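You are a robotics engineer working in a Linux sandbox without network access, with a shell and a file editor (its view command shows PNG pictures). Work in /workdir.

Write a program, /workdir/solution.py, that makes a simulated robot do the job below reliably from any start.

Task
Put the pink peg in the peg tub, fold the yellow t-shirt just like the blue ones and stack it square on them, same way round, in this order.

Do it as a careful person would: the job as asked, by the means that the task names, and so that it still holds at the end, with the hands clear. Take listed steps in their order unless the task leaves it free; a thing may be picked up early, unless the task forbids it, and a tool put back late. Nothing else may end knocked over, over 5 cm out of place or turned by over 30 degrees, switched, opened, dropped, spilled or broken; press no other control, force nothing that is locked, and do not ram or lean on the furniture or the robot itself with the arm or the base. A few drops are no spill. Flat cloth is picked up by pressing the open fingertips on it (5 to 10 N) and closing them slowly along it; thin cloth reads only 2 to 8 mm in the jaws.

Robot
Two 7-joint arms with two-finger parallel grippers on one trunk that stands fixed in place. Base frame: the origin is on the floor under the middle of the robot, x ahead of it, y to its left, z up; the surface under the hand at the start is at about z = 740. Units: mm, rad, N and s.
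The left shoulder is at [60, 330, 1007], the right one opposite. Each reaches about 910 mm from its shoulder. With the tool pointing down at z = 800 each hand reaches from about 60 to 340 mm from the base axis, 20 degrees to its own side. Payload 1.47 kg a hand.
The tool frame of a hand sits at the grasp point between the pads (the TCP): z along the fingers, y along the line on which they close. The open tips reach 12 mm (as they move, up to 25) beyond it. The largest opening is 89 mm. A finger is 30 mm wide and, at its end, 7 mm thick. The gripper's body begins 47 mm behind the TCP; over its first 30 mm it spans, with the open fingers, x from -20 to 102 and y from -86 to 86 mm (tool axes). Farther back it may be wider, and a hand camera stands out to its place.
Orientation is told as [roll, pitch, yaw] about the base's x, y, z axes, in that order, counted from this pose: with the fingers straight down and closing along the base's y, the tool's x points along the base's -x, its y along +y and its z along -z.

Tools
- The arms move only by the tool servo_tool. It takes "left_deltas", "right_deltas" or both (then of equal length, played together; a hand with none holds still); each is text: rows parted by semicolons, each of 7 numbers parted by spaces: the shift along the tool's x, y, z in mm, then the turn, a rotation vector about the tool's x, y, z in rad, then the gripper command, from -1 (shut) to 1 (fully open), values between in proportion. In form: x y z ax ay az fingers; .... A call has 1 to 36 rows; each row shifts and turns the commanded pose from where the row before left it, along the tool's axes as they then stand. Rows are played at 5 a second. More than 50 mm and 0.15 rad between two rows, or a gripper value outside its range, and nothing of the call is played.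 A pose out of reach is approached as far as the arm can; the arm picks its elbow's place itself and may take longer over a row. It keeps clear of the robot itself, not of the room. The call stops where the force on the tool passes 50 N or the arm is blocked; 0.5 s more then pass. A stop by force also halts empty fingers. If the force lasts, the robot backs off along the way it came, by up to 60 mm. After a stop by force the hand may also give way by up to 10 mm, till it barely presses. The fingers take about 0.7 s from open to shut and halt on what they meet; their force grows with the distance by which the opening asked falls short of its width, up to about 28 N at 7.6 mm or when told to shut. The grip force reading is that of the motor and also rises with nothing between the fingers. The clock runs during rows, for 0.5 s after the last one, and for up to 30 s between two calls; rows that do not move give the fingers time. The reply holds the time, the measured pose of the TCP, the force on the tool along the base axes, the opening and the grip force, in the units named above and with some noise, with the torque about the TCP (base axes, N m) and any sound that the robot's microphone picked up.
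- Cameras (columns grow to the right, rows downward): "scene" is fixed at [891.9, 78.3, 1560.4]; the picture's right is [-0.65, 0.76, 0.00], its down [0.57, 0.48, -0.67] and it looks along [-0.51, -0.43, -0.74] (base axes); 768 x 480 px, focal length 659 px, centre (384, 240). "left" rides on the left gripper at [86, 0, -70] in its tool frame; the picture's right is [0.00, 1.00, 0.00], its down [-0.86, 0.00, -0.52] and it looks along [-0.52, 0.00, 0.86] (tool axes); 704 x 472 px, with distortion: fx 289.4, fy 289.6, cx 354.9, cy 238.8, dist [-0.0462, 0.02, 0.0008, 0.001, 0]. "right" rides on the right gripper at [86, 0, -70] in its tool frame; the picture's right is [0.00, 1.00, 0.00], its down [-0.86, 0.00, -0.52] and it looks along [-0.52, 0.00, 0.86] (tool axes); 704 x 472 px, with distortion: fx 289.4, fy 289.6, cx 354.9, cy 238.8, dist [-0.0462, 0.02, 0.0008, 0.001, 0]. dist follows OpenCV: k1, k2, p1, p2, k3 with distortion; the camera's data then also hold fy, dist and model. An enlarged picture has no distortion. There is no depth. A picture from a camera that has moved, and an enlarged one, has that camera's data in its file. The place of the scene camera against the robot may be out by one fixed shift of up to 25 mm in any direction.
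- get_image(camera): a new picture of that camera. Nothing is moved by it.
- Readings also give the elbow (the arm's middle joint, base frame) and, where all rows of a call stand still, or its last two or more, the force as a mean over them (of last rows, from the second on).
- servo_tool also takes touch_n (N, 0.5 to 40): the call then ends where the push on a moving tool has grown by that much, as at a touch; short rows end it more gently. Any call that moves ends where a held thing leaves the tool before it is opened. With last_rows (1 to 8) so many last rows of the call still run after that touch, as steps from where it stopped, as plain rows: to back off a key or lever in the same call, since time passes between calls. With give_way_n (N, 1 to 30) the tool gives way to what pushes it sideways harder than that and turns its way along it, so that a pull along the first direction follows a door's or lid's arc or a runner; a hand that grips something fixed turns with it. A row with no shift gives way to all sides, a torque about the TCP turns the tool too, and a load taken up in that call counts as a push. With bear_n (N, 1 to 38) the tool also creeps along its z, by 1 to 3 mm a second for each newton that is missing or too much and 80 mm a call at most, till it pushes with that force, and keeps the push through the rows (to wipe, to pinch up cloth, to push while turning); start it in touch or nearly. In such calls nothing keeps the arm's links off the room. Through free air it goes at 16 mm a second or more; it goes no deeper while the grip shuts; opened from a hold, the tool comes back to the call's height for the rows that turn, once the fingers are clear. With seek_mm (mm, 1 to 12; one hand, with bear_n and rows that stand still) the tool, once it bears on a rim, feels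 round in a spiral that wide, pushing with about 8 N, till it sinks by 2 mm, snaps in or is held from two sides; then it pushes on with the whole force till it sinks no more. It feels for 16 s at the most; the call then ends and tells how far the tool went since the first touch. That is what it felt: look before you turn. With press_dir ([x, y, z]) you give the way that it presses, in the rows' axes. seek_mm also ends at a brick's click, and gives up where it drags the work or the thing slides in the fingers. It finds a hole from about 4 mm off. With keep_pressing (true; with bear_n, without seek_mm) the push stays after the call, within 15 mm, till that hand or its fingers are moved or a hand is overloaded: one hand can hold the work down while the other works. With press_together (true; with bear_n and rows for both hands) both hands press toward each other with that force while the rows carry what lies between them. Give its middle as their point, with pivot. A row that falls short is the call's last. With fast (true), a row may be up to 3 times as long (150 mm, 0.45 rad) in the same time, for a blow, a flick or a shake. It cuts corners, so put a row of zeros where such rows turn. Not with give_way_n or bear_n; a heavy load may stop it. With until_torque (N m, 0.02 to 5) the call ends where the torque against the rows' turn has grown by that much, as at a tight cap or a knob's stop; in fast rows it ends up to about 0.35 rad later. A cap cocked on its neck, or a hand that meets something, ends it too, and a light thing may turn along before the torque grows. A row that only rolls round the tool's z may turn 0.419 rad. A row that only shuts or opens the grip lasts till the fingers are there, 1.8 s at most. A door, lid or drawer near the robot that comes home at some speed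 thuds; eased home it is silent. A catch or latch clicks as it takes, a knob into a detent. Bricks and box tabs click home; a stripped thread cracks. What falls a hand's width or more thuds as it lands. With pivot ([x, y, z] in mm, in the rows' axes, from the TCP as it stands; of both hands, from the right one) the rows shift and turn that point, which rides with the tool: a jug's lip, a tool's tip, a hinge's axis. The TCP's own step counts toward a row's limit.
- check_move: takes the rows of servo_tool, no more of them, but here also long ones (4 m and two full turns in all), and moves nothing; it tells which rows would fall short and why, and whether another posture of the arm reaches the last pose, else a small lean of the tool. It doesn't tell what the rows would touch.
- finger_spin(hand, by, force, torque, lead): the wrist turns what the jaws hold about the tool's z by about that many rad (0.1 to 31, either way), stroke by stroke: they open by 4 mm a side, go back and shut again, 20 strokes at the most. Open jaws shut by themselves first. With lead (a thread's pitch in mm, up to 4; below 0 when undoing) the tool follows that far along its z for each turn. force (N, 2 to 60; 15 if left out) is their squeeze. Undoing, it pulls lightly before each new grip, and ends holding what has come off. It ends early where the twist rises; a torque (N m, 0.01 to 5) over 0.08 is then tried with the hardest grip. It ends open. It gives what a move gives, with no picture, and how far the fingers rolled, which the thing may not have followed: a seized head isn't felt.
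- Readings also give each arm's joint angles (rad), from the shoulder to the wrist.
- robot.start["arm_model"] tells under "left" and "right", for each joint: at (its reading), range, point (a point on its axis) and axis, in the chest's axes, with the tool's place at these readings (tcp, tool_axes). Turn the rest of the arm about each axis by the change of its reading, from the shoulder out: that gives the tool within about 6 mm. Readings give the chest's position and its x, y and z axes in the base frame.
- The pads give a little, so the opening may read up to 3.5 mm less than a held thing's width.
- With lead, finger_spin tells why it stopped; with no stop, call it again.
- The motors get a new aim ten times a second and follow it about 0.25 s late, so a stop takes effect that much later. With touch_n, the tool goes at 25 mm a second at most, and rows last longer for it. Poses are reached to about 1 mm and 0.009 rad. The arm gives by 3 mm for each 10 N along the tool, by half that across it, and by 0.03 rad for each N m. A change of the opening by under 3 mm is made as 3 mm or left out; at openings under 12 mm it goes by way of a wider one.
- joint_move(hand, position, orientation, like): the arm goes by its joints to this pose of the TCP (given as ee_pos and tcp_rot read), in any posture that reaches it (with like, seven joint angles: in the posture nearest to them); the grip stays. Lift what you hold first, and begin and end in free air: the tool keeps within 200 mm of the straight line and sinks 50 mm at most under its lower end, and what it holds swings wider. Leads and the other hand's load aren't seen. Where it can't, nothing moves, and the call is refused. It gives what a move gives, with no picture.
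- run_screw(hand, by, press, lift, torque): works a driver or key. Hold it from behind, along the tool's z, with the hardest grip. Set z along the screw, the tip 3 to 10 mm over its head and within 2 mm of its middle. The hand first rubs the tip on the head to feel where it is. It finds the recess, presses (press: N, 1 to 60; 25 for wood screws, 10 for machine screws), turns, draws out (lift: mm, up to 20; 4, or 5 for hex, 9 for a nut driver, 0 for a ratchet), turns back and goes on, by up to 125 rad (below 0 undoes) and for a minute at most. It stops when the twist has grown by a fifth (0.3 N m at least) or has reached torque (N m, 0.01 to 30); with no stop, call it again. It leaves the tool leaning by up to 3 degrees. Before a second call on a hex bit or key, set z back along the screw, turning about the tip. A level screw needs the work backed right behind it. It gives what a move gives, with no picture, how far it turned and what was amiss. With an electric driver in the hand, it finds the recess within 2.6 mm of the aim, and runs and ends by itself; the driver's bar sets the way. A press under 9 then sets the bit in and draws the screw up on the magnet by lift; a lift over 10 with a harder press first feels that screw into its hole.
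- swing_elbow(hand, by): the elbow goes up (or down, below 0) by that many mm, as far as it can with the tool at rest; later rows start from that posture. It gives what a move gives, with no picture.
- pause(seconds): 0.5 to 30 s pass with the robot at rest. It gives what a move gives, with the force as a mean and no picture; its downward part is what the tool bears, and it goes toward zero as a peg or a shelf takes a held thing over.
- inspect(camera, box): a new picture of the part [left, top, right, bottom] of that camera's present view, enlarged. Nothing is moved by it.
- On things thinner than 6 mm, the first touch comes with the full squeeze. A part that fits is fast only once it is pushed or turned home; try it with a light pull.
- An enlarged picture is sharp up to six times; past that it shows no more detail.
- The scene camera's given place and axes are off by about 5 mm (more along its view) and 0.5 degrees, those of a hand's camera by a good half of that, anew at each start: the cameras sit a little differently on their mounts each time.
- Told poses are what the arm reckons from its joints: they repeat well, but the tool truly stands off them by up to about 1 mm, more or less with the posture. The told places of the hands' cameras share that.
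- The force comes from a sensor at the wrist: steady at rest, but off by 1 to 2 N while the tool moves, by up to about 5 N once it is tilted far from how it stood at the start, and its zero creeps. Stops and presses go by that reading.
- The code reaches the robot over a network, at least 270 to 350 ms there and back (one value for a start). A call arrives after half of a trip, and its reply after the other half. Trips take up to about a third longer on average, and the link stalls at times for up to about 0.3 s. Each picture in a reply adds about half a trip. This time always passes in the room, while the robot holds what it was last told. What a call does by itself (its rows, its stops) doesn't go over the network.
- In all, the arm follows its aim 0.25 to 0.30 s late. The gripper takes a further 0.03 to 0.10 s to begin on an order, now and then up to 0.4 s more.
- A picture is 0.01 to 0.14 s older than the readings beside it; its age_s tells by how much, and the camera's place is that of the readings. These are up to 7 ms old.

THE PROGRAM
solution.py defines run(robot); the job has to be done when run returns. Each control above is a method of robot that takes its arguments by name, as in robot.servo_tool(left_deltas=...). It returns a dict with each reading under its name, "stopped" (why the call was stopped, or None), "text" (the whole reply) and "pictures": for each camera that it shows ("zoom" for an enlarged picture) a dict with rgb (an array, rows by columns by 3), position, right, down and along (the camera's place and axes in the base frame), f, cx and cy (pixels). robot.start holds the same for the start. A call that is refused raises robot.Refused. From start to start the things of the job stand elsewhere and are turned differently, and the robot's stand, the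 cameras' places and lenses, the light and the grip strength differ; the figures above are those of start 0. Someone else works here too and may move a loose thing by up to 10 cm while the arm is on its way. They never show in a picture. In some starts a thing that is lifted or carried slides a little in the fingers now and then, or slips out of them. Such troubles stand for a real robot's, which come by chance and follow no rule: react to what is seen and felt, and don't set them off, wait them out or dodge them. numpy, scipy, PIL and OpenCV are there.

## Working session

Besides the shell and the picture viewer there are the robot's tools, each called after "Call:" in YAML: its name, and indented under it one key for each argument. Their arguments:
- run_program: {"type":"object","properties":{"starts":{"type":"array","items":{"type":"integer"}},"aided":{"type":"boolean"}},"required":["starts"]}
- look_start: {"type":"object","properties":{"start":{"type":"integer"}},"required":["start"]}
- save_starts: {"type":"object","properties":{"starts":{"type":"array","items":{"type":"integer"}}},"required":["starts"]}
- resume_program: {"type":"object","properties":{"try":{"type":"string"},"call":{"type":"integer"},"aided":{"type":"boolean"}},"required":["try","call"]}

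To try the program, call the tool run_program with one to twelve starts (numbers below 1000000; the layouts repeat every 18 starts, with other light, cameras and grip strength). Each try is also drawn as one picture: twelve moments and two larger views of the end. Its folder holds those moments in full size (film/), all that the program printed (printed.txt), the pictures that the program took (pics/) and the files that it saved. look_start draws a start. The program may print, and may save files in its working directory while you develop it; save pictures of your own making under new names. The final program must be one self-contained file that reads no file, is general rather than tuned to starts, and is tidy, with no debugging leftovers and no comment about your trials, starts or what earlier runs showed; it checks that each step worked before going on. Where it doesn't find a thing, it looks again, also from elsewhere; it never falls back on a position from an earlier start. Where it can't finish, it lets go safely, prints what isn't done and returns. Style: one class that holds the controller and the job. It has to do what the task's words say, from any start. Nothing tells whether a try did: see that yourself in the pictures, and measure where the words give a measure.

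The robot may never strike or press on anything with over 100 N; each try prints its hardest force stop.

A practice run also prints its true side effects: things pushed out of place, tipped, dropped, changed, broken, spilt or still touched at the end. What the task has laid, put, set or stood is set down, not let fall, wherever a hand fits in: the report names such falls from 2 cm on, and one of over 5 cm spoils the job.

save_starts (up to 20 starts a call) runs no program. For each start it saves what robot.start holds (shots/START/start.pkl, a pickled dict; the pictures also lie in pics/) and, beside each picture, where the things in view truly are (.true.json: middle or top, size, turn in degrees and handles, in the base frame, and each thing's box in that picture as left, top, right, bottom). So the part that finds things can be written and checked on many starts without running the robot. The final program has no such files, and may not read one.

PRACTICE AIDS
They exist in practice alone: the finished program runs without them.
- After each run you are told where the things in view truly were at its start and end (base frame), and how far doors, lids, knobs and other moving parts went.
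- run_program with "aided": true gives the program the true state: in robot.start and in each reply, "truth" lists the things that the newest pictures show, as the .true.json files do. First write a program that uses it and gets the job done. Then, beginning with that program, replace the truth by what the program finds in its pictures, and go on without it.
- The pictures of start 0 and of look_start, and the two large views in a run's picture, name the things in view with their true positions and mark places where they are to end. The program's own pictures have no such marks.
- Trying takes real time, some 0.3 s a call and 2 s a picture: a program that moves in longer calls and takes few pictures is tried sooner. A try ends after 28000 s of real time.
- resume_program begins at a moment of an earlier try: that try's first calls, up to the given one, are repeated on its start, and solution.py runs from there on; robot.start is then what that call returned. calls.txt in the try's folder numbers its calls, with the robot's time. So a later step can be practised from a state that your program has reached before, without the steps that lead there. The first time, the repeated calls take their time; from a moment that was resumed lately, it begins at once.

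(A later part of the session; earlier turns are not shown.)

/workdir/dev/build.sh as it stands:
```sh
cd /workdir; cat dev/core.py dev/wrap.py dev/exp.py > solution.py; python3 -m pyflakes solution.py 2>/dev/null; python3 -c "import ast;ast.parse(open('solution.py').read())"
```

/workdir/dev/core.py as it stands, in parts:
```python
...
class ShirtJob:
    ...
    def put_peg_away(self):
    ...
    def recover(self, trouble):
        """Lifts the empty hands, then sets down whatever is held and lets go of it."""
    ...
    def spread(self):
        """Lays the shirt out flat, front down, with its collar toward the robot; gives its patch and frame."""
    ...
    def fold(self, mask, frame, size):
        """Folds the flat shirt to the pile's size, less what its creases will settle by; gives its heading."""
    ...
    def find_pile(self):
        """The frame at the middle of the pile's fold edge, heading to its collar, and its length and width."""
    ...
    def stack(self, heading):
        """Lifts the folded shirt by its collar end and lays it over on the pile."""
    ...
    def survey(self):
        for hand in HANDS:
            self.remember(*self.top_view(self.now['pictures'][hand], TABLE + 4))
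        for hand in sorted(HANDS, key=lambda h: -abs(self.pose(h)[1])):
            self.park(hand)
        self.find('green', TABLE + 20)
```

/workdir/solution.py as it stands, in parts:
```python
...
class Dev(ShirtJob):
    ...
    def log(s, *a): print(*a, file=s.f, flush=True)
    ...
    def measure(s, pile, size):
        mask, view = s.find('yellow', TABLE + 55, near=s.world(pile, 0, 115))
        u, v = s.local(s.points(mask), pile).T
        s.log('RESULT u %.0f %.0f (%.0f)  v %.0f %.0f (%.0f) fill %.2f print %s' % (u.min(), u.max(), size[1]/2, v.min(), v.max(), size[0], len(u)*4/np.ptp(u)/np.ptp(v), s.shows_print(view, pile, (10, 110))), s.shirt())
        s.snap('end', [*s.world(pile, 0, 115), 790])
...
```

```bash
cd /workdir; sed -n 1,520p dev/core.py
```

```text
"""Puts the peg in its tub, then spreads, folds and stacks the yellow t-shirt."""
import itertools

import cv2
import numpy as np
from scipy.spatial.transform import Rotation

PI = np.pi
LEFT, RIGHT = HANDS = ('left', 'right')
TABLE = 740.0                       # height of the table top
TIP = 24.3                          # from the TCP to the tips of nearly shut fingers
REACH = 634.0                       # longest distance from shoulder to wrist that is asked for
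DOWN = np.diag([-1.0, 1.0, -1.0])   # tool axes at zero roll, pitch and yaw
UP = np.array([0, 0, 1.0, 0, 0, 0])
CELL = 2.0                          # the table map: rows run along x, columns along y
MAP_X, MAP_Y = np.arange(200, 1100, CELL), np.arange(-1000, 1000, CELL)
HUES = {'yellow': (30, 75, 115), 'green': (85, 170, 60), 'blue': (180, 240, 75),
        'pink': (295, 354, 80), 'red': (357, 384, 80)}      # hue from, hue to, least saturation
LEAST_AREA = {'yellow': 6000, 'green': 3500, 'blue': 15000, 'pink': 350, 'red': 40000}
BODY, LENGTH = 312.0, 442.0         # width and length of the spread shirt's body
PILE = 42.0                         # height of the pile


class ShirtJob:
    """A pose is (x, y, z of the fingertips, yaw, lean toward x, lean toward y)."""

    def __init__(self, robot):
        self.robot = robot
        self.now = robot.start
        chest, axes = np.array(self.now['chest position']), np.array(self.now['chest axes'])
        self.shoulder = {h: chest + np.array(self.now['arm_model'][h]['point'][1]) @ axes for h in HANDS}
        self.grip = dict.fromkeys(HANDS, 89.0)
        self.seen = {}              # colour -> table points of that thing, as last seen
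        self.edge = np.inf          # x of the table's near edge

    # ------------------------------------------------------------------ geometry

    @staticmethod
    def unit(v):
        return np.asarray(v, float) / (np.linalg.norm(v) + 1e-9)

    @staticmethod
    def heading(v):
        return np.arctan2(v[1], v[0])

    @staticmethod
    def along(angle):
        return np.array([np.cos(angle), np.sin(angle)])

    @staticmethod
    def wrap(angle):
        return (angle + PI) % (2 * PI) - PI

    @staticmethod
    def axes(pose):
        lean, yaw = Rotation.from_rotvec([[pose[5], -pose[4], 0], [0, 0, pose[3]]]).as_matrix()
        return lean @ yaw @ DOWN

    def tcp(self, pose):
        return pose[:3] - TIP * self.axes(pose)[:, 2]

    def bearing(self, hand, xy):
        return self.heading(np.asarray(xy)[:2] - self.shoulder[hand][:2])

    def reaches(self, hand, pose):
        tool = self.axes(pose)[:, 2]
        wrist = pose[:3] - (247 + TIP) * tool - self.shoulder[hand]
        depth = wrist @ tool
        return np.hypot(depth, np.linalg.norm(wrist - depth * tool) - 76) < REACH

    def leaning(self, hand, xy, z, yaw=PI, base=(0, 0)):
        """The pose that leans away from the shoulder, from a base lean on, as little as the reach asks; or None."""
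        bearing = self.bearing(hand, xy)
        yaw = bearing + PI + np.clip(yaw - bearing - PI, -2.3, 2.3)
        for lean in np.arange(0, 1.51, 0.05):
            pose = np.array([*xy, z, yaw, *(base + lean * self.along(bearing))])
            if self.reaches(hand, pose):
                return pose
        return None

    def within_reach(self, hand, pose):
        """The pose itself, or one that leans more or falls a little short of it."""
        if pose is not None and self.reaches(hand, pose):
            return pose
        for short in [] if pose is None else range(0, 26, 5):
            xy = pose[:2] - short * self.along(self.bearing(hand, pose))
            nearer = self.leaning(hand, xy, pose[2], pose[3], pose[4:])
            if nearer is not None and (self.tilt(nearer) < 1 or short == 25):
                return nearer
        raise RuntimeError(f'a pose is out of the {hand} arm\'s reach')

    @staticmethod
    def shifted(pose, shift, height=0):
        return pose + np.array([*shift, height, 0, 0, 0])

    def backed(self, pose, distance):
        return pose - np.array([*(distance * self.axes(pose)[:, 2]), 0, 0, 0])

    def lifted_clear(self, pose, floor):
        """The pose, raised as far as the gripper's body needs to stay off the floor."""
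        body = np.array([(x, y, -47 - TIP) for x in (-20, 102) for y in (-70, 70)]) @ self.axes(pose)[2]
        return pose + max(floor + 6 - pose[2] - body.min(), 0) * UP

    def carried(self, poses, place, height, turn=0.0):
        """Two poses moved as one: their middle goes to place, and they are raised and turned."""
        middle = np.mean([p[:2] for p in poses.values()], 0)
        spin = np.stack([self.along(turn), self.along(turn + PI / 2)], 1)
        return {h: np.array([*(place + spin @ (p[:2] - middle)), p[2] + height, p[3] + turn, *(spin @ p[4:])])
                for h, p in poses.items()}

    def pinch_pose(self, hand, xy, closing, freedom=1.5, z=TABLE + 3, least_tilt=0.0):
        """A pose with the fingertips at xy that closes about along the given heading, or None."""
        options = []
        bearing = self.bearing(hand, xy)
        for turn in np.arange(-freedom, freedom + 0.01, 0.1):
            yaw = bearing + PI / 2 + (closing + turn - bearing - PI) % PI
            outward, across = -self.along(yaw), self.along(yaw + PI / 2)
            for roll in (0, 0.15 * np.sign(across @ self.along(bearing))):
                for tilt in np.arange(max(least_tilt, 0), 0.71, 0.05):
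                    pose = np.array([*(xy + min(10, 80 * tilt) * outward), z + 10 * np.sin(tilt), yaw,
                                     *(tilt * outward + roll * across)])
                    if self.reaches(hand, pose + 30 * UP):
                        options.append((0.5 * turn ** 2 + tilt ** 2 + 0.3 * tilt + abs(roll), len(options), pose))
                        break
        return min(options)[2] if options else None

    # ------------------------------------------------------------------ moving

    def call(self, tool, **arguments):
        try:
            reply = getattr(self.robot, tool)(**arguments)
        except self.robot.Refused as refusal:
            raise RuntimeError(f'{tool} was refused: {refusal}') from None
        if 'left_ee_pos' in reply:
            self.now = reply
        return reply

    def pose(self, hand):
        axes = Rotation.from_euler('xyz', self.now[hand + '_tcp_rot']).as_matrix() @ DOWN
        tips = np.array(self.now[hand + '_ee_pos']) + TIP * axes[:, 2]
        lean = self.unit(axes[:2, 2]) * np.arccos(np.clip(-axes[2, 2], -1, 1))
        yaw = self.heading(-(Rotation.from_rotvec([-lean[1], lean[0], 0]).as_matrix() @ axes)[:2, 0])
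        wrist = self.now[hand + '_joint angles'][6] * (1 if hand == LEFT else -1)
        near = self.bearing(hand, tips) + PI + wrist
        return np.array([*tips, near + self.wrap(yaw - near), *lean])

    def row(self, start, end, width):
        axes = self.axes(start)
        shift = axes.T @ (self.tcp(end) - self.tcp(start))
        turn = Rotation.from_matrix(axes.T @ self.axes(end)).as_rotvec()
        return ' '.join(f'{v:.4f}' for v in (*shift, *turn, np.clip(2 * width / 89 - 1, -1, 1)))

    def move(self, *steps, hands=None, **options):
        """Plays steps: dicts with a pose for each hand that moves, and 'grip' (mm), 'pace' (mm a row), 'rows'."""
        hands = hands or [h for h in HANDS if any(h in step for step in steps)]
        at = {h: self.pose(h) for h in hands}
        rows = {h: [] for h in hands}
        for step in steps:
            change = {h: self.within_reach(h, step[h]) - at[h] if h in step else np.zeros(6) for h in hands}
            count = step.get('rows', 1)
            for d in change.values():
                lean = np.linalg.norm(d[4:])
                count = max(count, (np.linalg.norm(d[:3]) + TIP * lean) / step.get('pace', 48),
                            np.hypot(abs(d[3]) + 0.6 * lean, lean) / (0.4 if step.get('pace', 0) > 50 else 0.14))
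            count = int(np.ceil(count))
            for h, d in change.items():
                self.grip[h] = step.get('grip', self.grip[h])
                rows[h] += [self.row(at[h] + d * i / count, at[h] + d * (i + 1) / count, self.grip[h])
                            for i in range(count)]
                at[h] = at[h] + d
        feeling = 'touch_n' in options or 'bear_n' in options
        for first in range(0, len(rows[hands[0]]), 36):
            reply = self.call('servo_tool', **options,
                              **{h + '_deltas': '; '.join(rows[h][first:first + 36]) for h in hands})
            if reply['stopped']:
                break
        if not feeling and (reply['stopped'] or any(np.linalg.norm(self.pose(h)[:3] - at[h][:3]) > 15 for h in hands)):
            raise RuntimeError(f'a move fell short ({reply["stopped"] or "no way there"})')
        return reply

    def swing(self, hand, pose):
        """Goes through free air by the joints, into the posture with the elbow up."""
        pose = self.within_reach(hand, pose)
        bearing, side = self.bearing(hand, pose), -1 if hand == LEFT else 1
        turn = Rotation.from_matrix(self.axes(pose) @ DOWN).as_euler('xyz')
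        self.call('joint_move', hand=hand, position=self.tcp(pose).tolist(), orientation=turn.tolist(),
                  like=[side * bearing, 0.2, 0, 1.6, 0, 1.3, -side * (pose[3] - bearing - PI)])
        if np.linalg.norm(self.pose(hand)[:3] - pose[:3]) > 15:
            raise RuntimeError(f'the {hand} arm did not arrive')

    def park(self, hand):
        pose = self.leaning(hand, (self.shoulder[hand][:2] + (450, 0)) * (1, 1.4), TABLE + 250)
        if np.linalg.norm(self.pose(hand)[:3] - pose[:3]) > 15:
            self.swing(hand, pose)

    # ------------------------------------------------------------------ seeing

    @staticmethod
    def project(picture, points):
        ray = points - np.array(picture['position'])
        depth = np.maximum(ray @ np.array(picture['along']), 1)
        x, y = ray @ np.array(picture['right']) / depth, ray @ np.array(picture['down']) / depth
        k1, k2, p1, p2, k3 = picture['dist']
        r2 = np.minimum(x * x + y * y, 3)
        gain = 1 + r2 * (k1 + r2 * (k2 + r2 * k3))
        return (picture['cx'] + picture['f'] * (x * gain + 2 * p1 * x * y + p2 * (r2 + 2 * x * x)),
                picture['cy'] + picture['fy'] * (y * gain + 2 * p2 * x * y + p1 * (r2 + 2 * y * y)))

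    def top_view(self, picture, z):
        """The picture laid on the map at that height, and the cells that it shows clear of the fingers."""
        grid = np.stack([*np.meshgrid(MAP_X, MAP_Y, indexing='ij'), np.full((len(MAP_X), len(MAP_Y)), z)], -1)
        u, v = (c.astype(np.float32) for c in self.project(picture, grid))
        shown = (u > 1) & (u < picture['rgb'].shape[1] - 2) & (v > 1) & (v < picture['cy'] + 40)
        return cv2.remap(np.ascontiguousarray(picture['rgb']), u, v, cv2.INTER_LINEAR) * shown[..., None], shown

    @staticmethod
    def disc(radius):
        return cv2.getStructuringElement(cv2.MORPH_ELLIPSE, (2 * radius + 1,) * 2)

    @staticmethod
    def coloured(view, colour):
        hsv = cv2.cvtColor(view, cv2.COLOR_RGB2HSV_FULL)
        low, high, saturation = HUES[colour]
        return ((hsv[..., 0] * (360 / 256) - low) % 360 < high - low) & (hsv[..., 1] > saturation) & (hsv[..., 2] > 35)

    def patch(self, view, colour):
        """The largest patch of that colour in a top view, with its holes filled, or None."""
        mask = cv2.morphologyEx(self.coloured(view, colour).astype(np.uint8), cv2.MORPH_CLOSE, self.disc(1))
        mask = cv2.morphologyEx(mask, cv2.MORPH_OPEN, self.disc(1))
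        outlines = cv2.findContours(mask, cv2.RETR_EXTERNAL, cv2.CHAIN_APPROX_NONE)[0]
        outline = max(outlines, key=cv2.contourArea, default=None)
        if outline is None or cv2.contourArea(outline) * CELL ** 2 < LEAST_AREA[colour]:
            return None
        return cv2.drawContours(np.zeros_like(mask), [outline], 0, 1, -1)

    @staticmethod
    def points(mask):
        return np.argwhere(mask) * CELL + (MAP_X[0], MAP_Y[0])

    @staticmethod
    def outline(mask):
        outline = cv2.findContours(mask, cv2.RETR_EXTERNAL, cv2.CHAIN_APPROX_NONE)[0][0]
        return outline[:, 0, ::-1] * CELL + (MAP_X[0], MAP_Y[0])

    def cut_off(self, mask, shown):
        return (cv2.dilate(mask, self.disc(2)) > 0) & ~shown

    def remember(self, view, shown):
        for colour in HUES:
            mask = self.patch(view, colour)
            if mask is None:
                continue
            if colour == 'red':
                near = np.percentile(self.points(mask)[:, 0], 0.3)
                beyond = shown[MAP_X < near - 12][-1:, mask.any(0)]
                self.edge = near if beyond.any() else min(self.edge, near)
            elif colour not in self.seen or not self.cut_off(mask, shown).any():
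                if colour != 'blue' or mask.sum() * CELL ** 2 > 33000:
                    self.seen[colour] = self.points(mask)

    def clearance(self, xy, colours=('blue', 'green')):
        return min(np.linalg.norm(self.seen[colour][::3] - xy, axis=1).min() for colour in colours)

    def floor(self, xy):
        return TABLE + PILE * (self.clearance(xy, ['blue']) < 4)

    def view_pose(self, hand, xy):
        """A high pose from which the hand's camera has xy in the middle of what it sees."""
        for z in (465, 420, 360, 300):
            for lean in np.arange(0.3, 0.75, 0.1):
                pose = np.array([0, xy[1], TABLE + z, PI, lean, 0])
                camera = self.axes(pose) @ (86, 0, -70 - TIP)
                pose[0] = max(xy[0] - camera[0] - (z + camera[2]) * np.tan(lean - 0.3), 330)
                if self.reaches(hand, pose):
                    return pose
        return None

    def look_from_above(self, xy, z):
        hand = LEFT if xy[1] > -60 else RIGHT
        self.park(RIGHT if hand == LEFT else LEFT)
        pose = self.view_pose(hand, np.minimum(xy, (720, 600)))
        if pose is None:
            raise RuntimeError('no view is within reach')
        self.swing(hand, pose)
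        if self.grip[hand] < 89:
            self.move({'grip': 89, 'rows': 2}, hands=[hand])
        return self.top_view(self.call('get_image', camera=hand)['pictures'][hand], z)

    def find(self, colour, z=TABLE + 4, near=None):
        """Looks for a thing, first where it is expected, then all over the table; gives its patch and the view."""
        if near is None and colour in self.seen:
            near = self.seen[colour].mean(0)
        sweep = [(x, y) for x in (560, 720) for y in (0, 450, -450)]
        for xy in ([] if near is None else [near]) + sweep:
            view, shown = self.look_from_above(xy, z)
            mask = self.patch(view, colour)
            if mask is not None:
                break
        else:
            raise RuntimeError(f'the {colour} thing is nowhere to be seen')
        for _ in range(2):
            cut = self.cut_off(mask, shown)
            if cut.any():
                more, more_shown = self.look_from_above((self.points(cut).mean(0) + self.points(mask).mean(0)) / 2, z)
                view, shown = np.where(shown[..., None], view, more), shown | more_shown
                mask = self.patch(view, colour)
        self.remember(view, shown)
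        self.seen[colour] = self.points(mask)
        return mask, view

    def box(self, points):
        """Middle, heading of the long side, length and width of the least rectangle round the points."""
        middle, size, angle = cv2.minAreaRect(points.astype(np.float32))
        return np.array(middle), np.radians(angle + 90 * (size[1] > size[0])), max(size), min(size)

    def glance(self, hand, colour, z):
        """Where that thing is in the hand's present view, or None."""
        view, _ = self.top_view(self.call('get_image', camera=hand)['pictures'][hand], z)
        mask = self.patch(view, colour)
        if mask is None:
            return None
        self.seen[colour] = self.points(mask)
        return self.box(self.seen[colour])

    # ------------------------------------------------------------------ the peg

    def peg_in_tub(self):
        tub = self.box(self.points(self.find('green', TABLE + 20)[0]))
        peg = self.box(self.points(self.find('pink', TABLE + 12)[0]))
        return np.linalg.norm(peg[0] - tub[0]) < tub[3] / 2

    def peg_pose(self, hand, box, freedom, least_tilt=0.0):
        return self.pinch_pose(hand, box[0], box[1] + PI / 2, freedom, self.floor(box[0]) + 3, least_tilt)

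    @staticmethod
    def tilt(pose):
        return np.linalg.norm(pose[4:])

    def plan_peg(self, peg):
        """The hand and the pose to take the peg with, tilted much as it will have to be at the tub."""
        options = []
        for hand in HANDS:
            goal = self.peg_pose(hand, self.box(self.seen['green']), 0.5)
            pose = self.peg_pose(hand, peg, 0.6, 0 if goal is None else self.tilt(goal) - 0.2)
            if pose is not None:
                distance = np.linalg.norm(peg[0] - self.shoulder[hand][:2])
                options.append((self.tilt(pose) + (goal is None) + distance / 5000, hand, pose))
        if not options:
            raise RuntimeError('the peg is out of reach')
        return min(options)[1:]

    def reach_for_peg(self):
        """Brings a hand over the peg, following it if it has been moved; gives the hand, its goal and the peg."""
        peg = self.box(self.seen['pink'])
        for _ in range(5):
            hand, pose = self.plan_peg(peg)
            self.park(RIGHT if hand == LEFT else LEFT)
            if np.linalg.norm((self.pose(hand) - self.backed(pose, 110)) * (1, 1, 1, 100, 0, 0)) > 60:
                self.swing(hand, self.backed(pose, 190))
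            self.move({hand: self.backed(pose, 110), 'grip': 60})
            before, peg = peg, self.glance(hand, 'pink', self.floor(peg[0]) + 12)
            if peg is None:
                break
            if np.linalg.norm(peg[0] - before[0]) < 4 and abs(np.sin(peg[1] - before[1])) < 0.1:
                return hand, pose, peg
        raise RuntimeError('the peg is no longer where it was')

    def draw_peg_clear(self, hand, pose, peg):
        """Slides the peg away from tub and pile under the shut fingertips."""
        way = max((self.along(a) for a in np.arange(0, 2 * PI, PI / 8)),
                  key=lambda d: self.clearance(peg[0] + 25 * d) + self.clearance(peg[0] + 55 * d))
        self.move({hand: pose + 55 * UP, 'grip': 0, 'rows': 4})
        self.move({hand: pose, 'pace': 4}, touch_n=3)
        if self.pose(hand)[2] < pose[2] + 22:
            self.move({hand: self.shifted(self.pose(hand), 55 * way), 'pace': 8}, bear_n=3)
        self.move({hand: self.backed(self.pose(hand) + 30 * UP, 120)})

    def take_peg(self):
        hand, pose, peg = self.reach_for_peg()
        width = 42 + 30 * abs(np.sin(pose[3] - peg[1]))
        room = min(self.clearance(peg[0] + side * (width / 2 + 4) * self.along(pose[3] + PI / 2)) for side in (1, -1))
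        if room < 13 and self.floor(peg[0]) == TABLE:
            self.draw_peg_clear(hand, pose, peg)
            raise RuntimeError('the peg lay too near the tub or the pile')
        self.move({hand: pose + (30 if room > 30 else 50) * UP, 'grip': width, 'rows': 3})
        self.move({hand: pose, 'pace': 5}, touch_n=4)
        if self.pose(hand)[2] > pose[2] + 20:
            raise RuntimeError('the fingers met something beside the peg')
        self.move({'grip': 0}, hands=[hand])
        self.move({hand: pose + 25 * UP, 'pace': 15}, {hand: self.backed(pose + 25 * UP, 140)})
        if not 7 < self.now[hand + '_grip_width'] < 30:
            raise RuntimeError('the peg is not in the hand')
        return hand, self.tilt(pose)

    def bare_spot(self):
        """A bare place on the table that both hands reach."""
        things = [colour for colour in ('yellow', 'green', 'blue') if colour in self.seen]
        spots = [np.array([x, y]) for x in np.arange(self.edge + 70, 660, 30) for y in range(-180, 210, 30)]
        return max(spots, key=lambda s: min(self.clearance(s, things), 60) - abs(s[1]) / 10), 0

    def move_peg(self):
        """Carries the peg to the tub or, where that hand can't get there, to a place for the other hand."""
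        hand, tilt = self.take_peg()
        tub = self.box(self.seen['green'])
        for _ in range(4):
            pose = None if tub is None else self.peg_pose(hand, tub, 0.5, tilt - 0.2)
            if pose is None:
                pose = self.peg_pose(hand, self.bare_spot(), 1.5, tilt - 0.2)
                self.move({hand: self.backed(pose, 170), 'pace': 35})
                break
            self.move({hand: self.backed(pose, 170), 'pace': 35})
            before, tub = tub, self.glance(hand, 'green', TABLE + 25)
            if tub is not None and np.linalg.norm(tub[0] - before[0]) < 8:
                break
        self.move({hand: pose + 55 * UP, 'pace': 30})
        self.move({hand: pose, 'pace': 4}, touch_n=3)
        self.move({'grip': 36, 'rows': 2}, {hand: pose + 55 * UP, 'pace': 25},
                  {hand: self.backed(pose + 30 * UP, 140)})

    def put_peg_away(self):
        for _ in range(9):
            try:
                if self.peg_in_tub():
                    return True
                self.move_peg()
            except RuntimeError as trouble:
                self.recover(trouble)
        return False

    # ------------------------------------------------------------------ handling cloth

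    def pinch(self, poses, width=36):
        """Presses the open fingertips on the cloth at these poses and closes them."""
        hands = [h for h in HANDS if h in poses]
        poses = {h: self.within_reach(h, poses[h]) for h in hands}
        height = 30 if all(self.clearance(poses[h][:2]) > 28 for h in hands) else 60
        for hand in HANDS:
            self.park(hand)
        self.move({**{h: self.backed(poses[h] + 30 * UP, 140) for h in hands}, 'grip': width},
                  {**{h: poses[h] + height * UP for h in hands}, 'pace': 40})
        self.move({**{h: poses[h] - 4 * UP for h in hands}, 'pace': 5}, touch_n=4)
        gap = max(self.pose(h)[2] - poses[h][2] for h in hands) if len(hands) > 1 else 0
        self.move({'rows': 2 + int(max(gap, 0) / 3)}, *[{'grip': w} for w in range(width - 10, 27, -10)], {'grip': 0},
                  hands=hands, bear_n=7)
        self.check_hold(hands)
        return {h: self.pose(h) for h in hands}

    def check_hold(self, hands):
        if not all(0.8 < self.now[h + '_grip_width'] < 20 for h in hands):
            raise RuntimeError('the cloth is not in the hand')

    def let_go(self, hands, width=36, stroke=(0, 0)):
        """Opens these hands and lifts them, after a stroke that lays the pinched end of the cloth flat."""
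        at = {h: self.shifted(self.pose(h), stroke) for h in hands}
        self.move({'grip': width}, *[{**at, 'pace': 12}] * bool(np.any(stroke)),
                  {**{h: at[h] + 30 * UP for h in hands}, 'pace': 30},
                  {h: self.backed(at[h] + 40 * UP, 130) for h in hands})

    def set_down(self, hands):
        """Lowers what these hands hold onto a free part of the table."""
        at = {h: self.pose(h) for h in hands}
        x, y, z = np.min([at[h][:3] for h in hands], 0)
        shift = (max(self.edge + 10 + (z - TABLE) / 3 - x, 0), max(self.free_from() - 10 - y, 0))
        if max(shift) > 5 or z > TABLE + 100:
            high = max(TABLE + 100 - z, 0)
            self.move({h: at[h] + high * UP for h in hands}, {h: self.shifted(at[h], shift, high) for h in hands},
                      {h: self.shifted(at[h], shift, TABLE + 100 - z) for h in hands})
        self.move({**{h: self.shifted(at[h], shift, TABLE + 5 - z) for h in hands}, 'pace': 5}, touch_n=3)

    def recover(self, trouble):
        """Lifts the empty hands, then sets down whatever is held and lets go of it."""
        print('retrying:', trouble)
        holding = [h for h in HANDS if self.grip[h] == 0 and self.now[h + '_grip_width'] > 0.8]
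        empty = [h for h in HANDS if h not in holding and (self.grip[h] == 0 or self.pose(h)[2] < TABLE + 130)]
        for action, hands in [(self.let_go, empty), (self.set_down, holding), (self.let_go, holding)]:
            try:
                if hands:
                    action(hands)
            except RuntimeError as further:
                print('while letting go:', further)

    def free_from(self):
        """The least y for a hand beside the pile and the tub."""
        return max(self.seen[colour][:, 1].max() for colour in ('blue', 'green')) + 40

    def pair(self, middle, heading, span, z, turns):
        """Poses of two hands; heading points from the right one to the left, turns are their yaws against it."""
        return {h: self.leaning(h, middle + side * span / 2 * self.along(heading), z, heading + turns[h])
                for h, side in ((LEFT, 1), (RIGHT, -1))}

    def pair_poses(self, left, right, turn=0.0, least_tilt=0.0):
        """Pinch poses for two points; they close along the line between them, turned outward by turn. Or None."""
        heading = self.heading(left - right)
        poses = {h: self.pinch_pose(h, xy, heading + side * turn, 1.5 if turn == 0 else 0.8, least_tilt=least_tilt)
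                 for h, xy, side in ((LEFT, left, 1), (RIGHT, right, -1))}
        return poses if left[1] > right[1] - 110 and all(p is not None for p in poses.values()) else None

    def hang(self, poses):
        """Lifts the cloth by two points and draws it taut between them; gives the span and the hands' turns."""
        at = self.pinch(poses)
        between = at[LEFT][:2] - at[RIGHT][:2]
        span, heading = np.linalg.norm(between), PI / 2 + self.wrap(self.heading(between) - PI / 2)
        start = (at[LEFT][:2] + at[RIGHT][:2]) / 2
        turns = {h: at[h][3] - heading for h in HANDS}
        self.move({**{h: at[h] + 60 * UP for h in HANDS}, 'pace': 30})
        self.check_hold(HANDS)
        end = np.array([self.edge + 130, max(0, self.free_from() + span / 2)])
        self.move(*[self.pair(start + (end - start) * t, heading + (PI / 2 - heading) * t, span - 10,
                              TABLE + 60 + 400 * t, turns) for t in (0.25, 0.5, 0.75, 1)])
        self.check_hold(HANDS)
        end[1] = max(0, self.free_from() + 280)
        self.move({**self.pair(end, PI / 2, 560, TABLE + 460, turns), 'pace': 5}, touch_n=2.2)
        return self.pose(LEFT)[1] - self.pose(RIGHT)[1] - 6, turns

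    def lay(self, span, turns):
        """Lays the hanging cloth down by drawing it toward the robot; gives where the held points end."""
        end = np.array([self.edge + 20, max(0, self.free_from() + span / 2 + 10)])
        path = [(self.farthest(end, span, turns), 452), (45, 45), (0, 9)]
        self.move(*[{**self.pair(end + (d, 0), PI / 2, span, TABLE + z, turns), 'pace': 48 if z > 450 else 35}
                    for d, z in path])
```

```bash
cd /workdir; sed -n 520,962p dev/core.py
```

```text
                    for d, z in path])
        return self.end_lay()

    def farthest(self, end, span, turns):
        return next((far for far in range(460, 0, -10) if all(
            p is not None for p in self.pair(end + (far, 0), PI / 2, span, TABLE + 452, turns).values())), 0)

    def shirt_place(self):
        """The frame at the collar of the spread shirt, heading to its hem; askew if that brings the hem in reach."""
        options = []
        for heading in np.arange(0, -0.31, -0.05):
            frame = (np.array([self.edge - 6 - 70 * heading, max(0, self.free_from() + 230)]), heading)
            distance = max(np.linalg.norm(self.world(frame, side * 75, LENGTH - 10) - self.shoulder[h][:2])
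                           for h, side in ((LEFT, 1), (RIGHT, -1)))
            if heading == 0 or self.clearance(self.world(frame, -BODY / 2, LENGTH)) > 55:
                options.append((max(distance, 815), -heading, frame))
        return min(options)[2]

    def lay_away(self, span, turns):
        """Draws the shirt by its hem over the table's edge, away from the robot, till the collar is on the table."""
        frame = self.shirt_place()
        steps = []
        for d, z in [(-45, 452), (-45, 365), (110, 300), (300, 130), (395, 50), (LENGTH - 7, 9)]:
            poses = self.pair(self.world(frame, 0, d), frame[1] + PI / 2, span, TABLE + z, turns)
            steps.append({h: self.lifted_clear(self.within_reach(h, poses[h]), TABLE) for h in HANDS})
        self.move(steps[0], {'rows': 3}, *[{**step, 'pace': 30} for step in steps[1:]])
        return self.end_lay()

    def lay_sideways(self, span, turns):
        """Lays the held hem down along x, the right hand nearer, so that the hands can change corners."""
        end = np.array([self.edge + 25 + span / 2, max(40, self.free_from() + 10)])
        turns = {h: np.clip(turns[h], PI / 2, PI + 0.5) for h in HANDS}
        starts = [self.pair(end + (0, far), 0, span, TABLE + LENGTH, turns) for far in range(300, 0, -10)]
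        self.move(self.pair(end + (0, 100), PI / 4, span, TABLE + LENGTH + 10, turns),
                  next((s for s in starts if all(p is not None for p in s.values())), starts[-1]),
                  {**self.pair(end + (0, 45), 0, span, TABLE + 45, turns), 'pace': 40},
                  {**self.pair(end, 0, span, TABLE + 9, turns), 'pace': 30})
        return self.end_lay()

    def end_lay(self):
        self.check_hold(HANDS)
        ends = [self.pose(h)[:2] for h in HANDS]
        self.let_go(HANDS)
        return ends

    def string_out(self, mask):
        """Lifts the cloth by an outlying point and lays it in a line, with that point at the left end."""
        outline, middle = self.outline(mask)[::8], self.points(mask).mean(0)
        spots = (self.inside(mask, p) for p in outline[np.argsort(-np.linalg.norm(outline - middle, axis=1))])
        spots = itertools.chain(filter(None, spots), [(self.seen['blue'].mean(0), 0)])
        poses = ((h, self.pinch_pose(h, xy, inward + PI / 2, z=self.floor(xy) + 3)) for xy, inward in spots for h in HANDS)
        hand, pose = next(((h, pose) for h, pose in poses if pose is not None), (LEFT, None))
        at = self.pinch({hand: pose})[hand]
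        self.move({hand: at + 120 * UP})
        self.check_hold([hand])
        start = np.array([self.edge + 120, max(self.free_from() + 20, -240)])
        path = [(start + (0, 100), 540), (start, 520), (start + (0, 440), 50), (start + (0, 480), 9)]
        if hand == RIGHT:
            path = [(np.minimum(p, (np.inf, 330)), z) for p, z in path]
        self.move({hand: self.leaning(hand, (at[:2] + path[0][0]) / 2, TABLE + 400)},
                  *[{hand: self.leaning(hand, p, TABLE + z), 'pace': 45} for p, z in path])
        self.check_hold([hand])
        self.let_go([hand])

    def inside(self, mask, corner, least=13):
        """The spot a little way into the cloth from a corner, on the table and clear of pile and tub, and that way."""
        points = self.points(mask)
        inward = self.unit(points[np.linalg.norm(points - corner, axis=1) < 35].mean(0) - corner)
        spots = (np.maximum(corner + depth * inward, (self.edge + 8, -np.inf)) for depth in range(least, 64, 4))
        return next(((spot, self.heading(inward)) for spot in spots
                     if self.clearance(spot) > 38 and np.linalg.norm(points - spot, axis=1).min() < CELL), None)

    def carry_over(self, xy, shift, closing, width=36):
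        """Pinches the cloth with the nearer hand and carries it over in an arc."""
        poses = {h: self.pinch_pose(h, xy, closing, 0.8) for h in HANDS}
        hand = min(HANDS, key=lambda h: np.inf if poses[h] is None else
                   np.linalg.norm(xy + shift / 2 - self.shoulder[h][:2]))
        at = self.pinch({hand: poses[hand]}, width)[hand]
        self.move(*[{hand: self.shifted(at, shift * (t / 2 + (1 - np.cos(PI * t)) / 4),
                                        0.42 * np.linalg.norm(shift) * np.sin(PI * t) + 8 * t), 'pace': 40}
                    for t in np.linspace(0, 1, 9)[1:]])
        self.check_hold([hand])
        self.let_go([hand], 30)

    def draw_in_reach(self, left, right):
        """Has the one of two points that is farther from its hand drawn toward it by the other hand."""
        ways = [(xy, self.shoulder[h][:2] - xy) for h, xy in ((LEFT, left), (RIGHT, right))]
        xy, way = max(ways, key=lambda option: np.linalg.norm(option[1]))
        self.carry_over(xy, max(np.linalg.norm(way) - 825, 25) * self.unit(way), PI / 2)

    # ------------------------------------------------------------------ spreading

    def local(self, points, frame):
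        """Points as (to the left, up the shirt) in a frame of (origin, heading of the shirt's axis)."""
        return (points - frame[0]) @ np.stack([self.along(frame[1] + PI / 2), self.along(frame[1])], 1)

    def world(self, frame, u, v):
        return frame[0] + u * self.along(frame[1] + PI / 2) + v * self.along(frame[1])

    def find_hem(self, mask):
        """The frame at the middle of the hem, if one end of the patch is as wide and square as the body."""
        points, cells = self.points(mask), BODY * 130 / CELL ** 2
        options = []
        for heading in np.radians(np.arange(-180, 180, 1.5)):
            u, v = self.local(points, (0, heading)).T
            start = np.partition(v, 250)[250] - 3
            end = v < start + 130
            middle = np.median(u[end])
            fitting = (end & (v > start) & (abs(u - middle) < BODY / 2)).sum()
            if v.max() - start > 230:
                options.append(((cells + end.sum() - 2 * fitting) / cells, heading, middle, start))
        misfit, heading, middle, start = min(options, default=(1, 0, 0, 0))
        return (self.world((0, heading), middle, start), heading) if misfit < 0.075 else None

    def sides(self, mask, frame, depths):
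        """The right and the left border of the patch at these depths up the shirt."""
        u, v = self.local(self.points(mask), frame).T
        bands = [u[abs(v - depth) < 3] for depth in depths]
        return np.array([(b.min() - 1, b.max() + 1) if len(b) else (0, 0) for b in bands]).T

    def aligned(self, frame, depths, offsets):
        """The frame, moved and turned so that its axis follows these offsets."""
        slope, shift = np.polyfit(depths, offsets, 1)
        return self.world(frame, shift, 0), frame[1] + np.arctan(slope)

    def lies_flat(self, mask, hem):
        """The frame along the body's middle if the shirt lies open from hem to collar, else None."""
        depths = np.arange(30, 221, 10)
        right, left = self.sides(mask, hem, depths)
        frame = self.aligned(hem, depths, (left + right) / 2)
        u, v = self.local(self.points(mask), frame).T
        length = v[abs(u) < 70].max()
        shoulders = self.sides(mask, frame, length - np.array([150, 110, 70]))
        flat = (np.median(left - right) > BODY - 14 and length > LENGTH - 34 and v.max() < length + 12
                and shoulders[0].max() < -110 and shoulders[1].min() > 110)
        return frame if flat else None

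    def shows_print(self, view, frame, depths):
        """Whether, at these depths up the shirt, its middle has rows that are darker than the cloth beside them."""
        shade = cv2.GaussianBlur(view[..., 1].astype(np.float32), (0, 0), 1)
        u, v = np.meshgrid(np.arange(-80, 81, 2), np.arange(*depths, 2))
        cells = (self.world(frame, u[..., None], v[..., None]) - (MAP_X[0], MAP_Y[0])) / CELL
        rows = shade[cells[..., 0].round().astype(int), cells[..., 1].round().astype(int)]
        ratio = rows[:, abs(u[0]) < 40].mean(1) / rows[:, abs(u[0]) > 60].mean(1)
        return np.sort(ratio)[:15].mean() < 0.91 * np.percentile(ratio, 80)

    def hem_corners(self, mask, hem, depth=9):
        """Spots just inside the left and the right end of the hem."""
        u, v = self.local(self.outline(mask), hem).T
        ends = [u[np.argmax(np.where(v < v.min() + 100, side * u - v, -1e3))] - side * 18 for side in (1, -1)]
        return [self.world(hem, end, v[abs(u - end) < 4].min(initial=v.min() + 100) + depth) for end in ends]

    def corners(self, mask):
        """The corners of the patch's hull, each with its angle."""
        hull = cv2.convexHull(cv2.findNonZero(mask))
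        filled = self.points(cv2.fillConvexPoly(np.zeros_like(mask), hull, 1))
        corners = cv2.approxPolyDP(hull, 6, True)[:, 0, ::-1] * CELL + (MAP_X[0], MAP_Y[0])
        return [(c, 2 * (np.linalg.norm(filled - c, axis=1) < 70).sum() * (CELL / 70) ** 2) for c in corners]

    def far_pair(self, mask, last):
        """Pinch poses for two corners that lie far apart and far from the line that was held last, or None."""
        def held(corner):
            return last is not None and min(np.linalg.norm(corner - end) for end in last) < 90

        def worth(pair):
            ends = np.array([corner for corner, _ in pair])
            span = np.linalg.norm(ends[0] - ends[1])
            if last is None:
                return span
            low, high = sorted(abs(self.local(ends, (last[1], self.heading(last[0] - last[1])))[:, 0]))
            bluntness = sum(1.4 if held(corner) else angle for corner, angle in pair)
            return high + low * (high - low < 80) + 0.5 * span - 150 * bluntness

        corners = sorted(self.corners(mask), key=lambda c: -c[0][1])
        if last is not None:
            limit = max(2.3, sorted(angle for _, angle in corners)[1] + 0.01)
            corners = [(c, angle) for c, angle in corners if angle < limit or held(c)]
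        for (a, _), (b, _) in sorted(itertools.combinations(corners, 2), key=worth, reverse=True):
            spots = [self.inside(mask, a), self.inside(mask, b)]
            if np.linalg.norm(a - b) > 200 and not (held(a) and held(b)) and all(spots):
                poses = self.pair_poses(spots[0][0], spots[1][0]) or self.pair_poses(spots[1][0], spots[0][0])
                if poses:
                    return poses
        return None

    def hem_poses(self, mask, hem, last, change):
        """Pinch poses for the hem's corners; with change, each hand gets the corner that the other one held."""
        corners = [np.maximum(xy, (self.edge + 8, -np.inf)) for xy in self.hem_corners(mask, hem)]
        if min(map(self.clearance, corners)) < 25:
            return None
        if change and np.linalg.norm(corners[0] - last[0]) < np.linalg.norm(corners[1] - last[0]):
            corners = corners[::-1]
        options = (self.pair_poses(*pair, turn) for pair in (corners, corners[::-1]) for turn in (PI / 2 - 0.15, 0))
        return next(filter(None, options), None)

    def spread(self):
        """Lays the shirt out flat, front down, with its collar toward the robot; gives its patch and frame."""
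        last, wrong_side, changing, lays, hem_lays = None, False, False, None, 0
        for _ in range(self.cycles):
            try:
                mask, view = self.find('yellow')
                hem = self.find_hem(mask)
                frame = hem and self.lies_flat(mask, hem)
                if frame and abs(self.wrap(frame[1] - PI)) < 0.5:
                    wrong_side = self.shows_print(view, frame, (180, 320))
                    if not wrong_side and -30 < self.world(frame, 0, LENGTH)[0] - self.edge < 90:
                        return mask, frame
                poses = hem and (frame or hem_lays < 3) and self.hem_poses(mask, hem, last, changing)
                if poses and wrong_side:
                    last, wrong_side, changing = self.lay_sideways(*self.hang(poses)), False, True
                elif poses:
                    last, changing, hem_lays = self.lay_away(*self.hang(poses)), False, hem_lays + 1
                else:
                    heaped = lays is None and mask.sum() * CELL ** 2 < 40000
                    poses = None if heaped or (lays or 0) > 3 else self.far_pair(mask, last)
                    last = self.lay(*self.hang(poses)) if poses else self.string_out(mask)
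                    lays, changing, hem_lays = (lays or 0) + 1 if poses else 0, False, 0
                self.expect_shirt(170 if changing else 230)
            except RuntimeError as trouble:
                last, changing = None, False
                self.recover(trouble)
        raise RuntimeError('the shirt would not lie flat')

    def expect_shirt(self, depth):
        self.seen['yellow'] = np.array([[self.edge + depth, max(0, self.free_from() + 200)]])

    # ------------------------------------------------------------------ folding

    def flap(self, mask, frame, side, lines, depth):
        """The hem corner and the sleeve, as far as they lie beyond their fold lines: each a spot and its shift."""
        outline = self.outline(mask)
        u, v = self.local(outline, frame).T
        corner = np.argmax(np.where(v < 100, side * u - v, -1e3))
        border = side * min(side * self.sides(mask, frame, v[corner] + np.array([10, 20, 30]))[(side + 1) // 2])
        sleeve = np.argmax(np.where((v > 270) & (v < 390), side * u - 0.2 * abs(v - 310), -1e3))
        tip = self.inside(mask, outline[sleeve], depth + 7)
        spots = [(border - side * depth, v[corner] + 18), self.local(tip[0], frame) if tip else (u[sleeve], v[sleeve])]
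        return [(self.world(frame, *spot), (2 * (line - spot[0]) + side * 18) * self.along(frame[1] + PI / 2))
                for spot, line in zip(spots, lines) if side * (spot[0] - line) > 36]

    def fold_side(self, mask, frame, side, lines):
        """Folds in what lies beyond the lines at the hem and at the sleeve; gives the new patch."""
        for attempt in range(5):
            parts = self.flap(mask, frame, side, lines, 8 + 3 * attempt)
            if not parts:
                return mask
            try:
                for xy, shift in parts:
                    self.carry_over(xy, shift, frame[1] + PI / 2)
            except RuntimeError as trouble:
                self.recover(trouble)
            mask, _ = self.find('yellow')
        raise RuntimeError('a side of the shirt would not fold in')

    def take_in_waist(self, mask, frame, width):
        """Draws the flaps farther in where the strip bulges beyond that width; gives the new patch."""
        creases = self.sides(mask, frame, [150, 190, 230]).mean(1)
        bulges = [(side, crease) for side, crease in zip((-1, 1), creases) if side * crease > width / 2 + 5]
        for side, crease in bulges:
            try:
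                self.carry_over(self.world(frame, crease - side * 34, 190),
                                (side * width - 2 * crease) * self.along(frame[1] + PI / 2), frame[1] + PI / 2, 30)
            except RuntimeError as trouble:
                self.recover(trouble)
        return self.find('yellow')[0] if bulges else mask

    def strip_frame(self, mask, frame):
        depths = np.arange(30, 361, 10)
        frame = self.aligned(frame, depths, self.sides(mask, frame, depths).mean(0))
        self.log('  STRIP', *self.sides(mask, frame, np.arange(20, 401, 40)).round().astype(int))
        return frame

    def side_by_side(self, spots, heading, goal):
        """Pinch poses for two spots that close along heading; a hand that is short of reach for the way leans in."""
        poses = {h: np.array([*spot, TABLE + 5, heading + PI + side * (PI / 2 - 0.1), 0, 0])
                 for h, side, spot in zip(HANDS, (1, -1), spots)}
        there = self.carried(poses, goal, 30)
        short = [h for h in HANDS if not (self.reaches(h, poses[h] + 30 * UP) and self.reaches(h, there[h]))]
        for hand in short:
            poses[hand] = self.pinch_pose(hand, poses[hand][:2], heading, 0.6, least_tilt=0.35 + 0.1 * len(short))
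        return poses

    def end_of(self, mask, frame, u):
        """How far the patch reaches along the frame's axis, that far to its left."""
        across, up = self.local(self.points(mask), frame).T
        return up[abs(across - u) < 4].max(initial=0)

    def pinch_hem(self, mask, frame):
        """Pinches both corners of the strip's hem, each with its flap."""
        for attempt in range(4):
            spots = [self.hem_corners(mask, frame, depth + 2 * attempt)[::-1] for depth in (13, 20)]
            poses = next(filter(None, (self.pair_poses(*pair, -0.8, 0.55) for pair in spots)), None)
            try:
                if poses:
                    return self.pinch(poses)
                self.draw_in_reach(*spots[0])
            except RuntimeError as trouble:
                self.recover(trouble)
            mask, _ = self.find('yellow')
        raise RuntimeError('the hem would not be pinched')

    def fold_half(self, mask, frame):
        """Lays the strip's hem over on its shoulders."""
        at = self.pinch_hem(mask, frame)
        landing = np.mean([self.end_of(mask, frame, u) for u in (-66, 66)]) - self.gap - 28
        half = max(np.diff(self.sides(mask, frame, [30]), axis=0).item() / 2 - 22, 56)
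        away = self.wrap(frame[1] + PI)
        ends = {h: np.array([*self.world(frame, -side * half, landing), TABLE + 22, away + PI - side * PI / 2,
                             *(0.55 * self.along(away - side * PI / 2))]) for h, side in zip(HANDS, (1, -1))}
        self.log('  HEM', landing, half, self.world(frame, 0, landing).round())
        self.move(*[{**{h: at[h] + (ends[h] - at[h]) * (0.3 * t + 0.35 * (1 - np.cos(PI * t))) + 140 * np.sin(PI * t) * UP
                        for h in HANDS}, 'pace': 30} for t in np.linspace(0, 1, 11)[1:]])
        self.check_hold(HANDS)
        self.let_go(HANDS, 44, 35 * self.along(frame[1]))
        self.seen['yellow'] = self.world(frame, 0, 320)[None]
        return frame[1]

    def fold(self, mask, frame, size):
        """Folds the flat shirt to the pile's size, less what its creases will settle by; gives its heading."""
        half = size[1] / 2 - np.array(self.less)
        mask = self.fold_side(mask, frame, 1, half)
        depths = np.arange(30, 221, 10)
        frame = self.aligned(frame, depths, self.sides(mask, frame, depths)[0] + BODY / 2)
        crease = self.sides(mask, frame, [30, 50, 70, 300, 320, 340])[1].reshape(2, 3).mean(1)
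        mask = self.fold_side(mask, frame, -1, np.clip((crease - half) / 2, -10, 10) - half)
        frame = self.strip_frame(mask, frame)
        if self.waist:
            mask = self.take_in_waist(mask, frame, size[1] - 8)
            frame = self.strip_frame(mask, frame)
        return self.fold_half(mask, frame)

    # ------------------------------------------------------------------ stacking

    def find_pile(self):
        """The frame at the middle of the pile's fold edge, heading to its collar, and its length and width."""
        mask, _ = self.find('blue', TABLE + 25)
        middle, heading, length, width = self.box(self.points(mask))
        v = self.local(self.points(mask), (middle, heading))[:, 1]
        if (v > length / 2 - 25).sum() > (v < 25 - length / 2).sum():
            heading += PI
        return (middle - length / 2 * self.along(heading), self.wrap(heading)), (length, width)

    def eased(self, poses):
        """Two poses, shifted sideways together as little as it takes for both hands to reach them."""
        for shift in sorted(range(-130, 131, 5), key=abs):
            moved = {h: self.leaning(h, p[:2] + (0, shift), p[2], p[3], p[4:]) for h, p in poses.items()}
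            if all(p is not None and self.tilt(p) < 1.15 for p in moved.values()):
                return moved
        raise RuntimeError('the hands do not reach the pile')

    def lies_at(self, hand, frame):
        """Whether the hand's camera still sees cloth on the table at the frame's origin."""
        view, _ = self.top_view(self.call('get_image', camera=hand)['pictures'][hand], TABLE + 3)
        mask = self.coloured(view, 'yellow')
        u, v = self.local(self.points(mask), frame).T
        share = ((abs(u) < 12) & (abs(v) < 22)).sum() * CELL ** 2 / (24 * 44)
        self.log('  LIES', hand, round(share, 2))
        return share > 0.3

    def take_package(self, heading, pile):
        """Pinches the folded shirt's shoulders together with the hem on them, and raises them a little.

        The hands lean, so that the outer finger slides along the table. Gives the poses of the pinch, without
        that lean, the shirt's frame and its length."""
        for attempt in range(4):
            mask, frame, length = self.find_package(heading)
            u, v = self.local(self.points(mask), frame).T
            middle = np.percentile(u[v > length - 28], (1, 99)).mean()
            spots = [self.world(frame, u, self.end_of(mask, frame, u) - self.nip) for u in (middle - 63, middle + 63)]
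            away = self.wrap(frame[1] + PI)
            lean = np.array([0, 0, 0, 0, *(self.lean * self.along(away))])
            try:
                poses = self.side_by_side(spots, away, self.world(pile, 0, 175))
                at = self.pinch({h: pose + lean + 28 * self.lean * UP for h, pose in poses.items()}, 60)
                self.log('  HELD', middle, self.local(np.array(spots), frame).round().tolist(), [self.now[h + '_grip_width'] for h in HANDS], [round(at[h][2]) for h in HANDS])
                steps = [{**{h: self.shifted(at[h], d * self.along(away), z) for h in HANDS}, 'pace': 20}
                         for d, z in ((0, 8), (10, 45), (50, 75))]
                self.move(*steps[1:], {'rows': 2})
                self.check_hold(HANDS)
                self.snap('raised')
                if not any([self.lies_at(h, (spot, frame[1])) for h, spot in zip(HANDS, spots)]):
                    return {h: at[h] - lean for h in HANDS}, frame, length
                self.move(steps[1], steps[0])
                self.let_go(HANDS, 44, -15 * self.along(away))
            except RuntimeError as trouble:
                self.recover(trouble)
        raise RuntimeError('the folded shirt would not come up whole')

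    def stack(self, heading):
        """Lifts the folded shirt by its collar end and lays it over on the pile."""
        pile, size = self.find_pile()
        at, frame, length = self.take_package(heading, pile)
        offset, held = self.local((at[LEFT][:2] + at[RIGHT][:2]) / 2, frame)
        goal = held + (size[0] - length) / 2 - 20

        def over_table(v, z):
            return {**self.eased(self.carried(at, self.world(frame, offset, v), z)), 'pace': 28}

        def over_pile(v, z):
            return self.carried(at, self.world(pile, -offset, v), PILE + z, pile[1] - self.wrap(frame[1] + PI))

        high = held + 30
        self.move(over_table(80, held - 30), over_table(60, PILE + high), {'rows': 2})
        self.check_hold(HANDS)
        self.snap('lift')
        if self.glance(LEFT, 'yellow', TABLE + 6):
            self.log('  HANG', np.percentile(self.local(self.seen['yellow'], frame)[:, 1] - 60, (0.5, 99.5)).round(), held, goal)
        path = [(-15, held - 20, 25), (goal - 55, 62, 25), (goal - 6, 22, 20), (goal, 8, 10)]
        self.move({**self.eased(over_pile(-20, high)), 'pace': 30}, {'rows': 5},
                  *[{**self.eased(over_pile(v, z)), 'pace': pace} for v, z, pace in path])
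        self.check_hold(HANDS)
        self.snap('down')
        end, stroke = over_pile(goal, 8), self.stroke * self.along(pile[1])
        near, far = sorted(HANDS, key=lambda h: np.linalg.norm(end[h][:2] - self.shoulder[h][:2]))
        if np.linalg.norm(self.pose(near)[:2] - end[near][:2]) > 9:
            self.let_go([far], 44)
            self.move({near: self.pose(near) + 15 * UP}, {near: end[near] + 15 * UP, 'pace': 12}, {near: end[near]})
            self.let_go([near], 44, stroke)
        else:
            self.let_go(HANDS, 44, stroke)
        return pile, size

    def find_package(self, heading):
        """The folded shirt's patch, the frame at its fold edge, heading to its collar, and its length."""
        mask, _ = self.find('yellow', TABLE + 12)
        frame = (self.points(mask).mean(0), heading)
        depths = np.arange(-80, 41, 10)
        for _ in range(2):
            frame = self.aligned(frame, depths, self.sides(mask, frame, depths).mean(0))
        u, v = self.local(self.points(mask), frame).T
        fold, collar = np.percentile(v[abs(u) < 70], (0.5, 99.5))
        width = np.median(np.diff(self.sides(mask, frame, depths), axis=0))
        self.log('  PACKAGE', self.world(frame, 0, fold).round(), round(frame[1], 2), collar - fold, width)
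        return mask, (self.world(frame, 0, fold), frame[1]), collar - fold

    # ------------------------------------------------------------------ the job

    def survey(self):
        for hand in HANDS:
            self.remember(*self.top_view(self.now['pictures'][hand], TABLE + 4))
        for hand in sorted(HANDS, key=lambda h: -abs(self.pose(h)[1])):
            self.park(hand)
        self.find('green', TABLE + 20)
```

```bash
cd /workdir; cat > dev/exp.py <<'EOF'
STARTS = [90, 91, 93, 94, 95, 96, 98, 136, 137, 121, 123, 124]
DESIGN = ['01111', '10011', '00100', '11001', '01010', '10110', '11100', '00001', '10101', '01000', '00110', '11011']
class Exp(Dev):
    cycles = 9
def run(robot):
    s = Exp(robot); d = [int(c) for c in DESIGN[STARTS.index(s.start)]]
    s.waist = d[0]; s.less = [(17, 11), (13, 8)][d[0]]; s.gap = [20, 32][d[1]]; s.lean = [0.25, 0.38][d[2]]; s.nip = [26, 33][d[3]]; s.stroke = [0, 35][d[4]]
    s.log('VARIANT waist', s.waist, 'gap', s.gap, 'lean', s.lean, 'nip', s.nip, 'stroke', s.stroke)
    try:
        s.survey()
        pile, size = s.find_pile(); s.log('PILE', pile, size)
        s.log('PEG', s.put_peg_away())
        try:
            flat = s.spread(); s.log('FLAT', s.n, flat and flat[1])
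            heading = s.fold(*flat, size); s.log('FOLDED', s.n)
            s.measure(*s.stack(heading))
        except RuntimeError as e:
            s.recover(e)
    except Exception:
        s.log('CRASH', traceback.format_exc())
EOF
cp dev/core.py dev/core_026.py; sh dev/build.sh; python3 -c "import ast;ast.parse(open('solution.py').read())"
```

```text
(no output)
```

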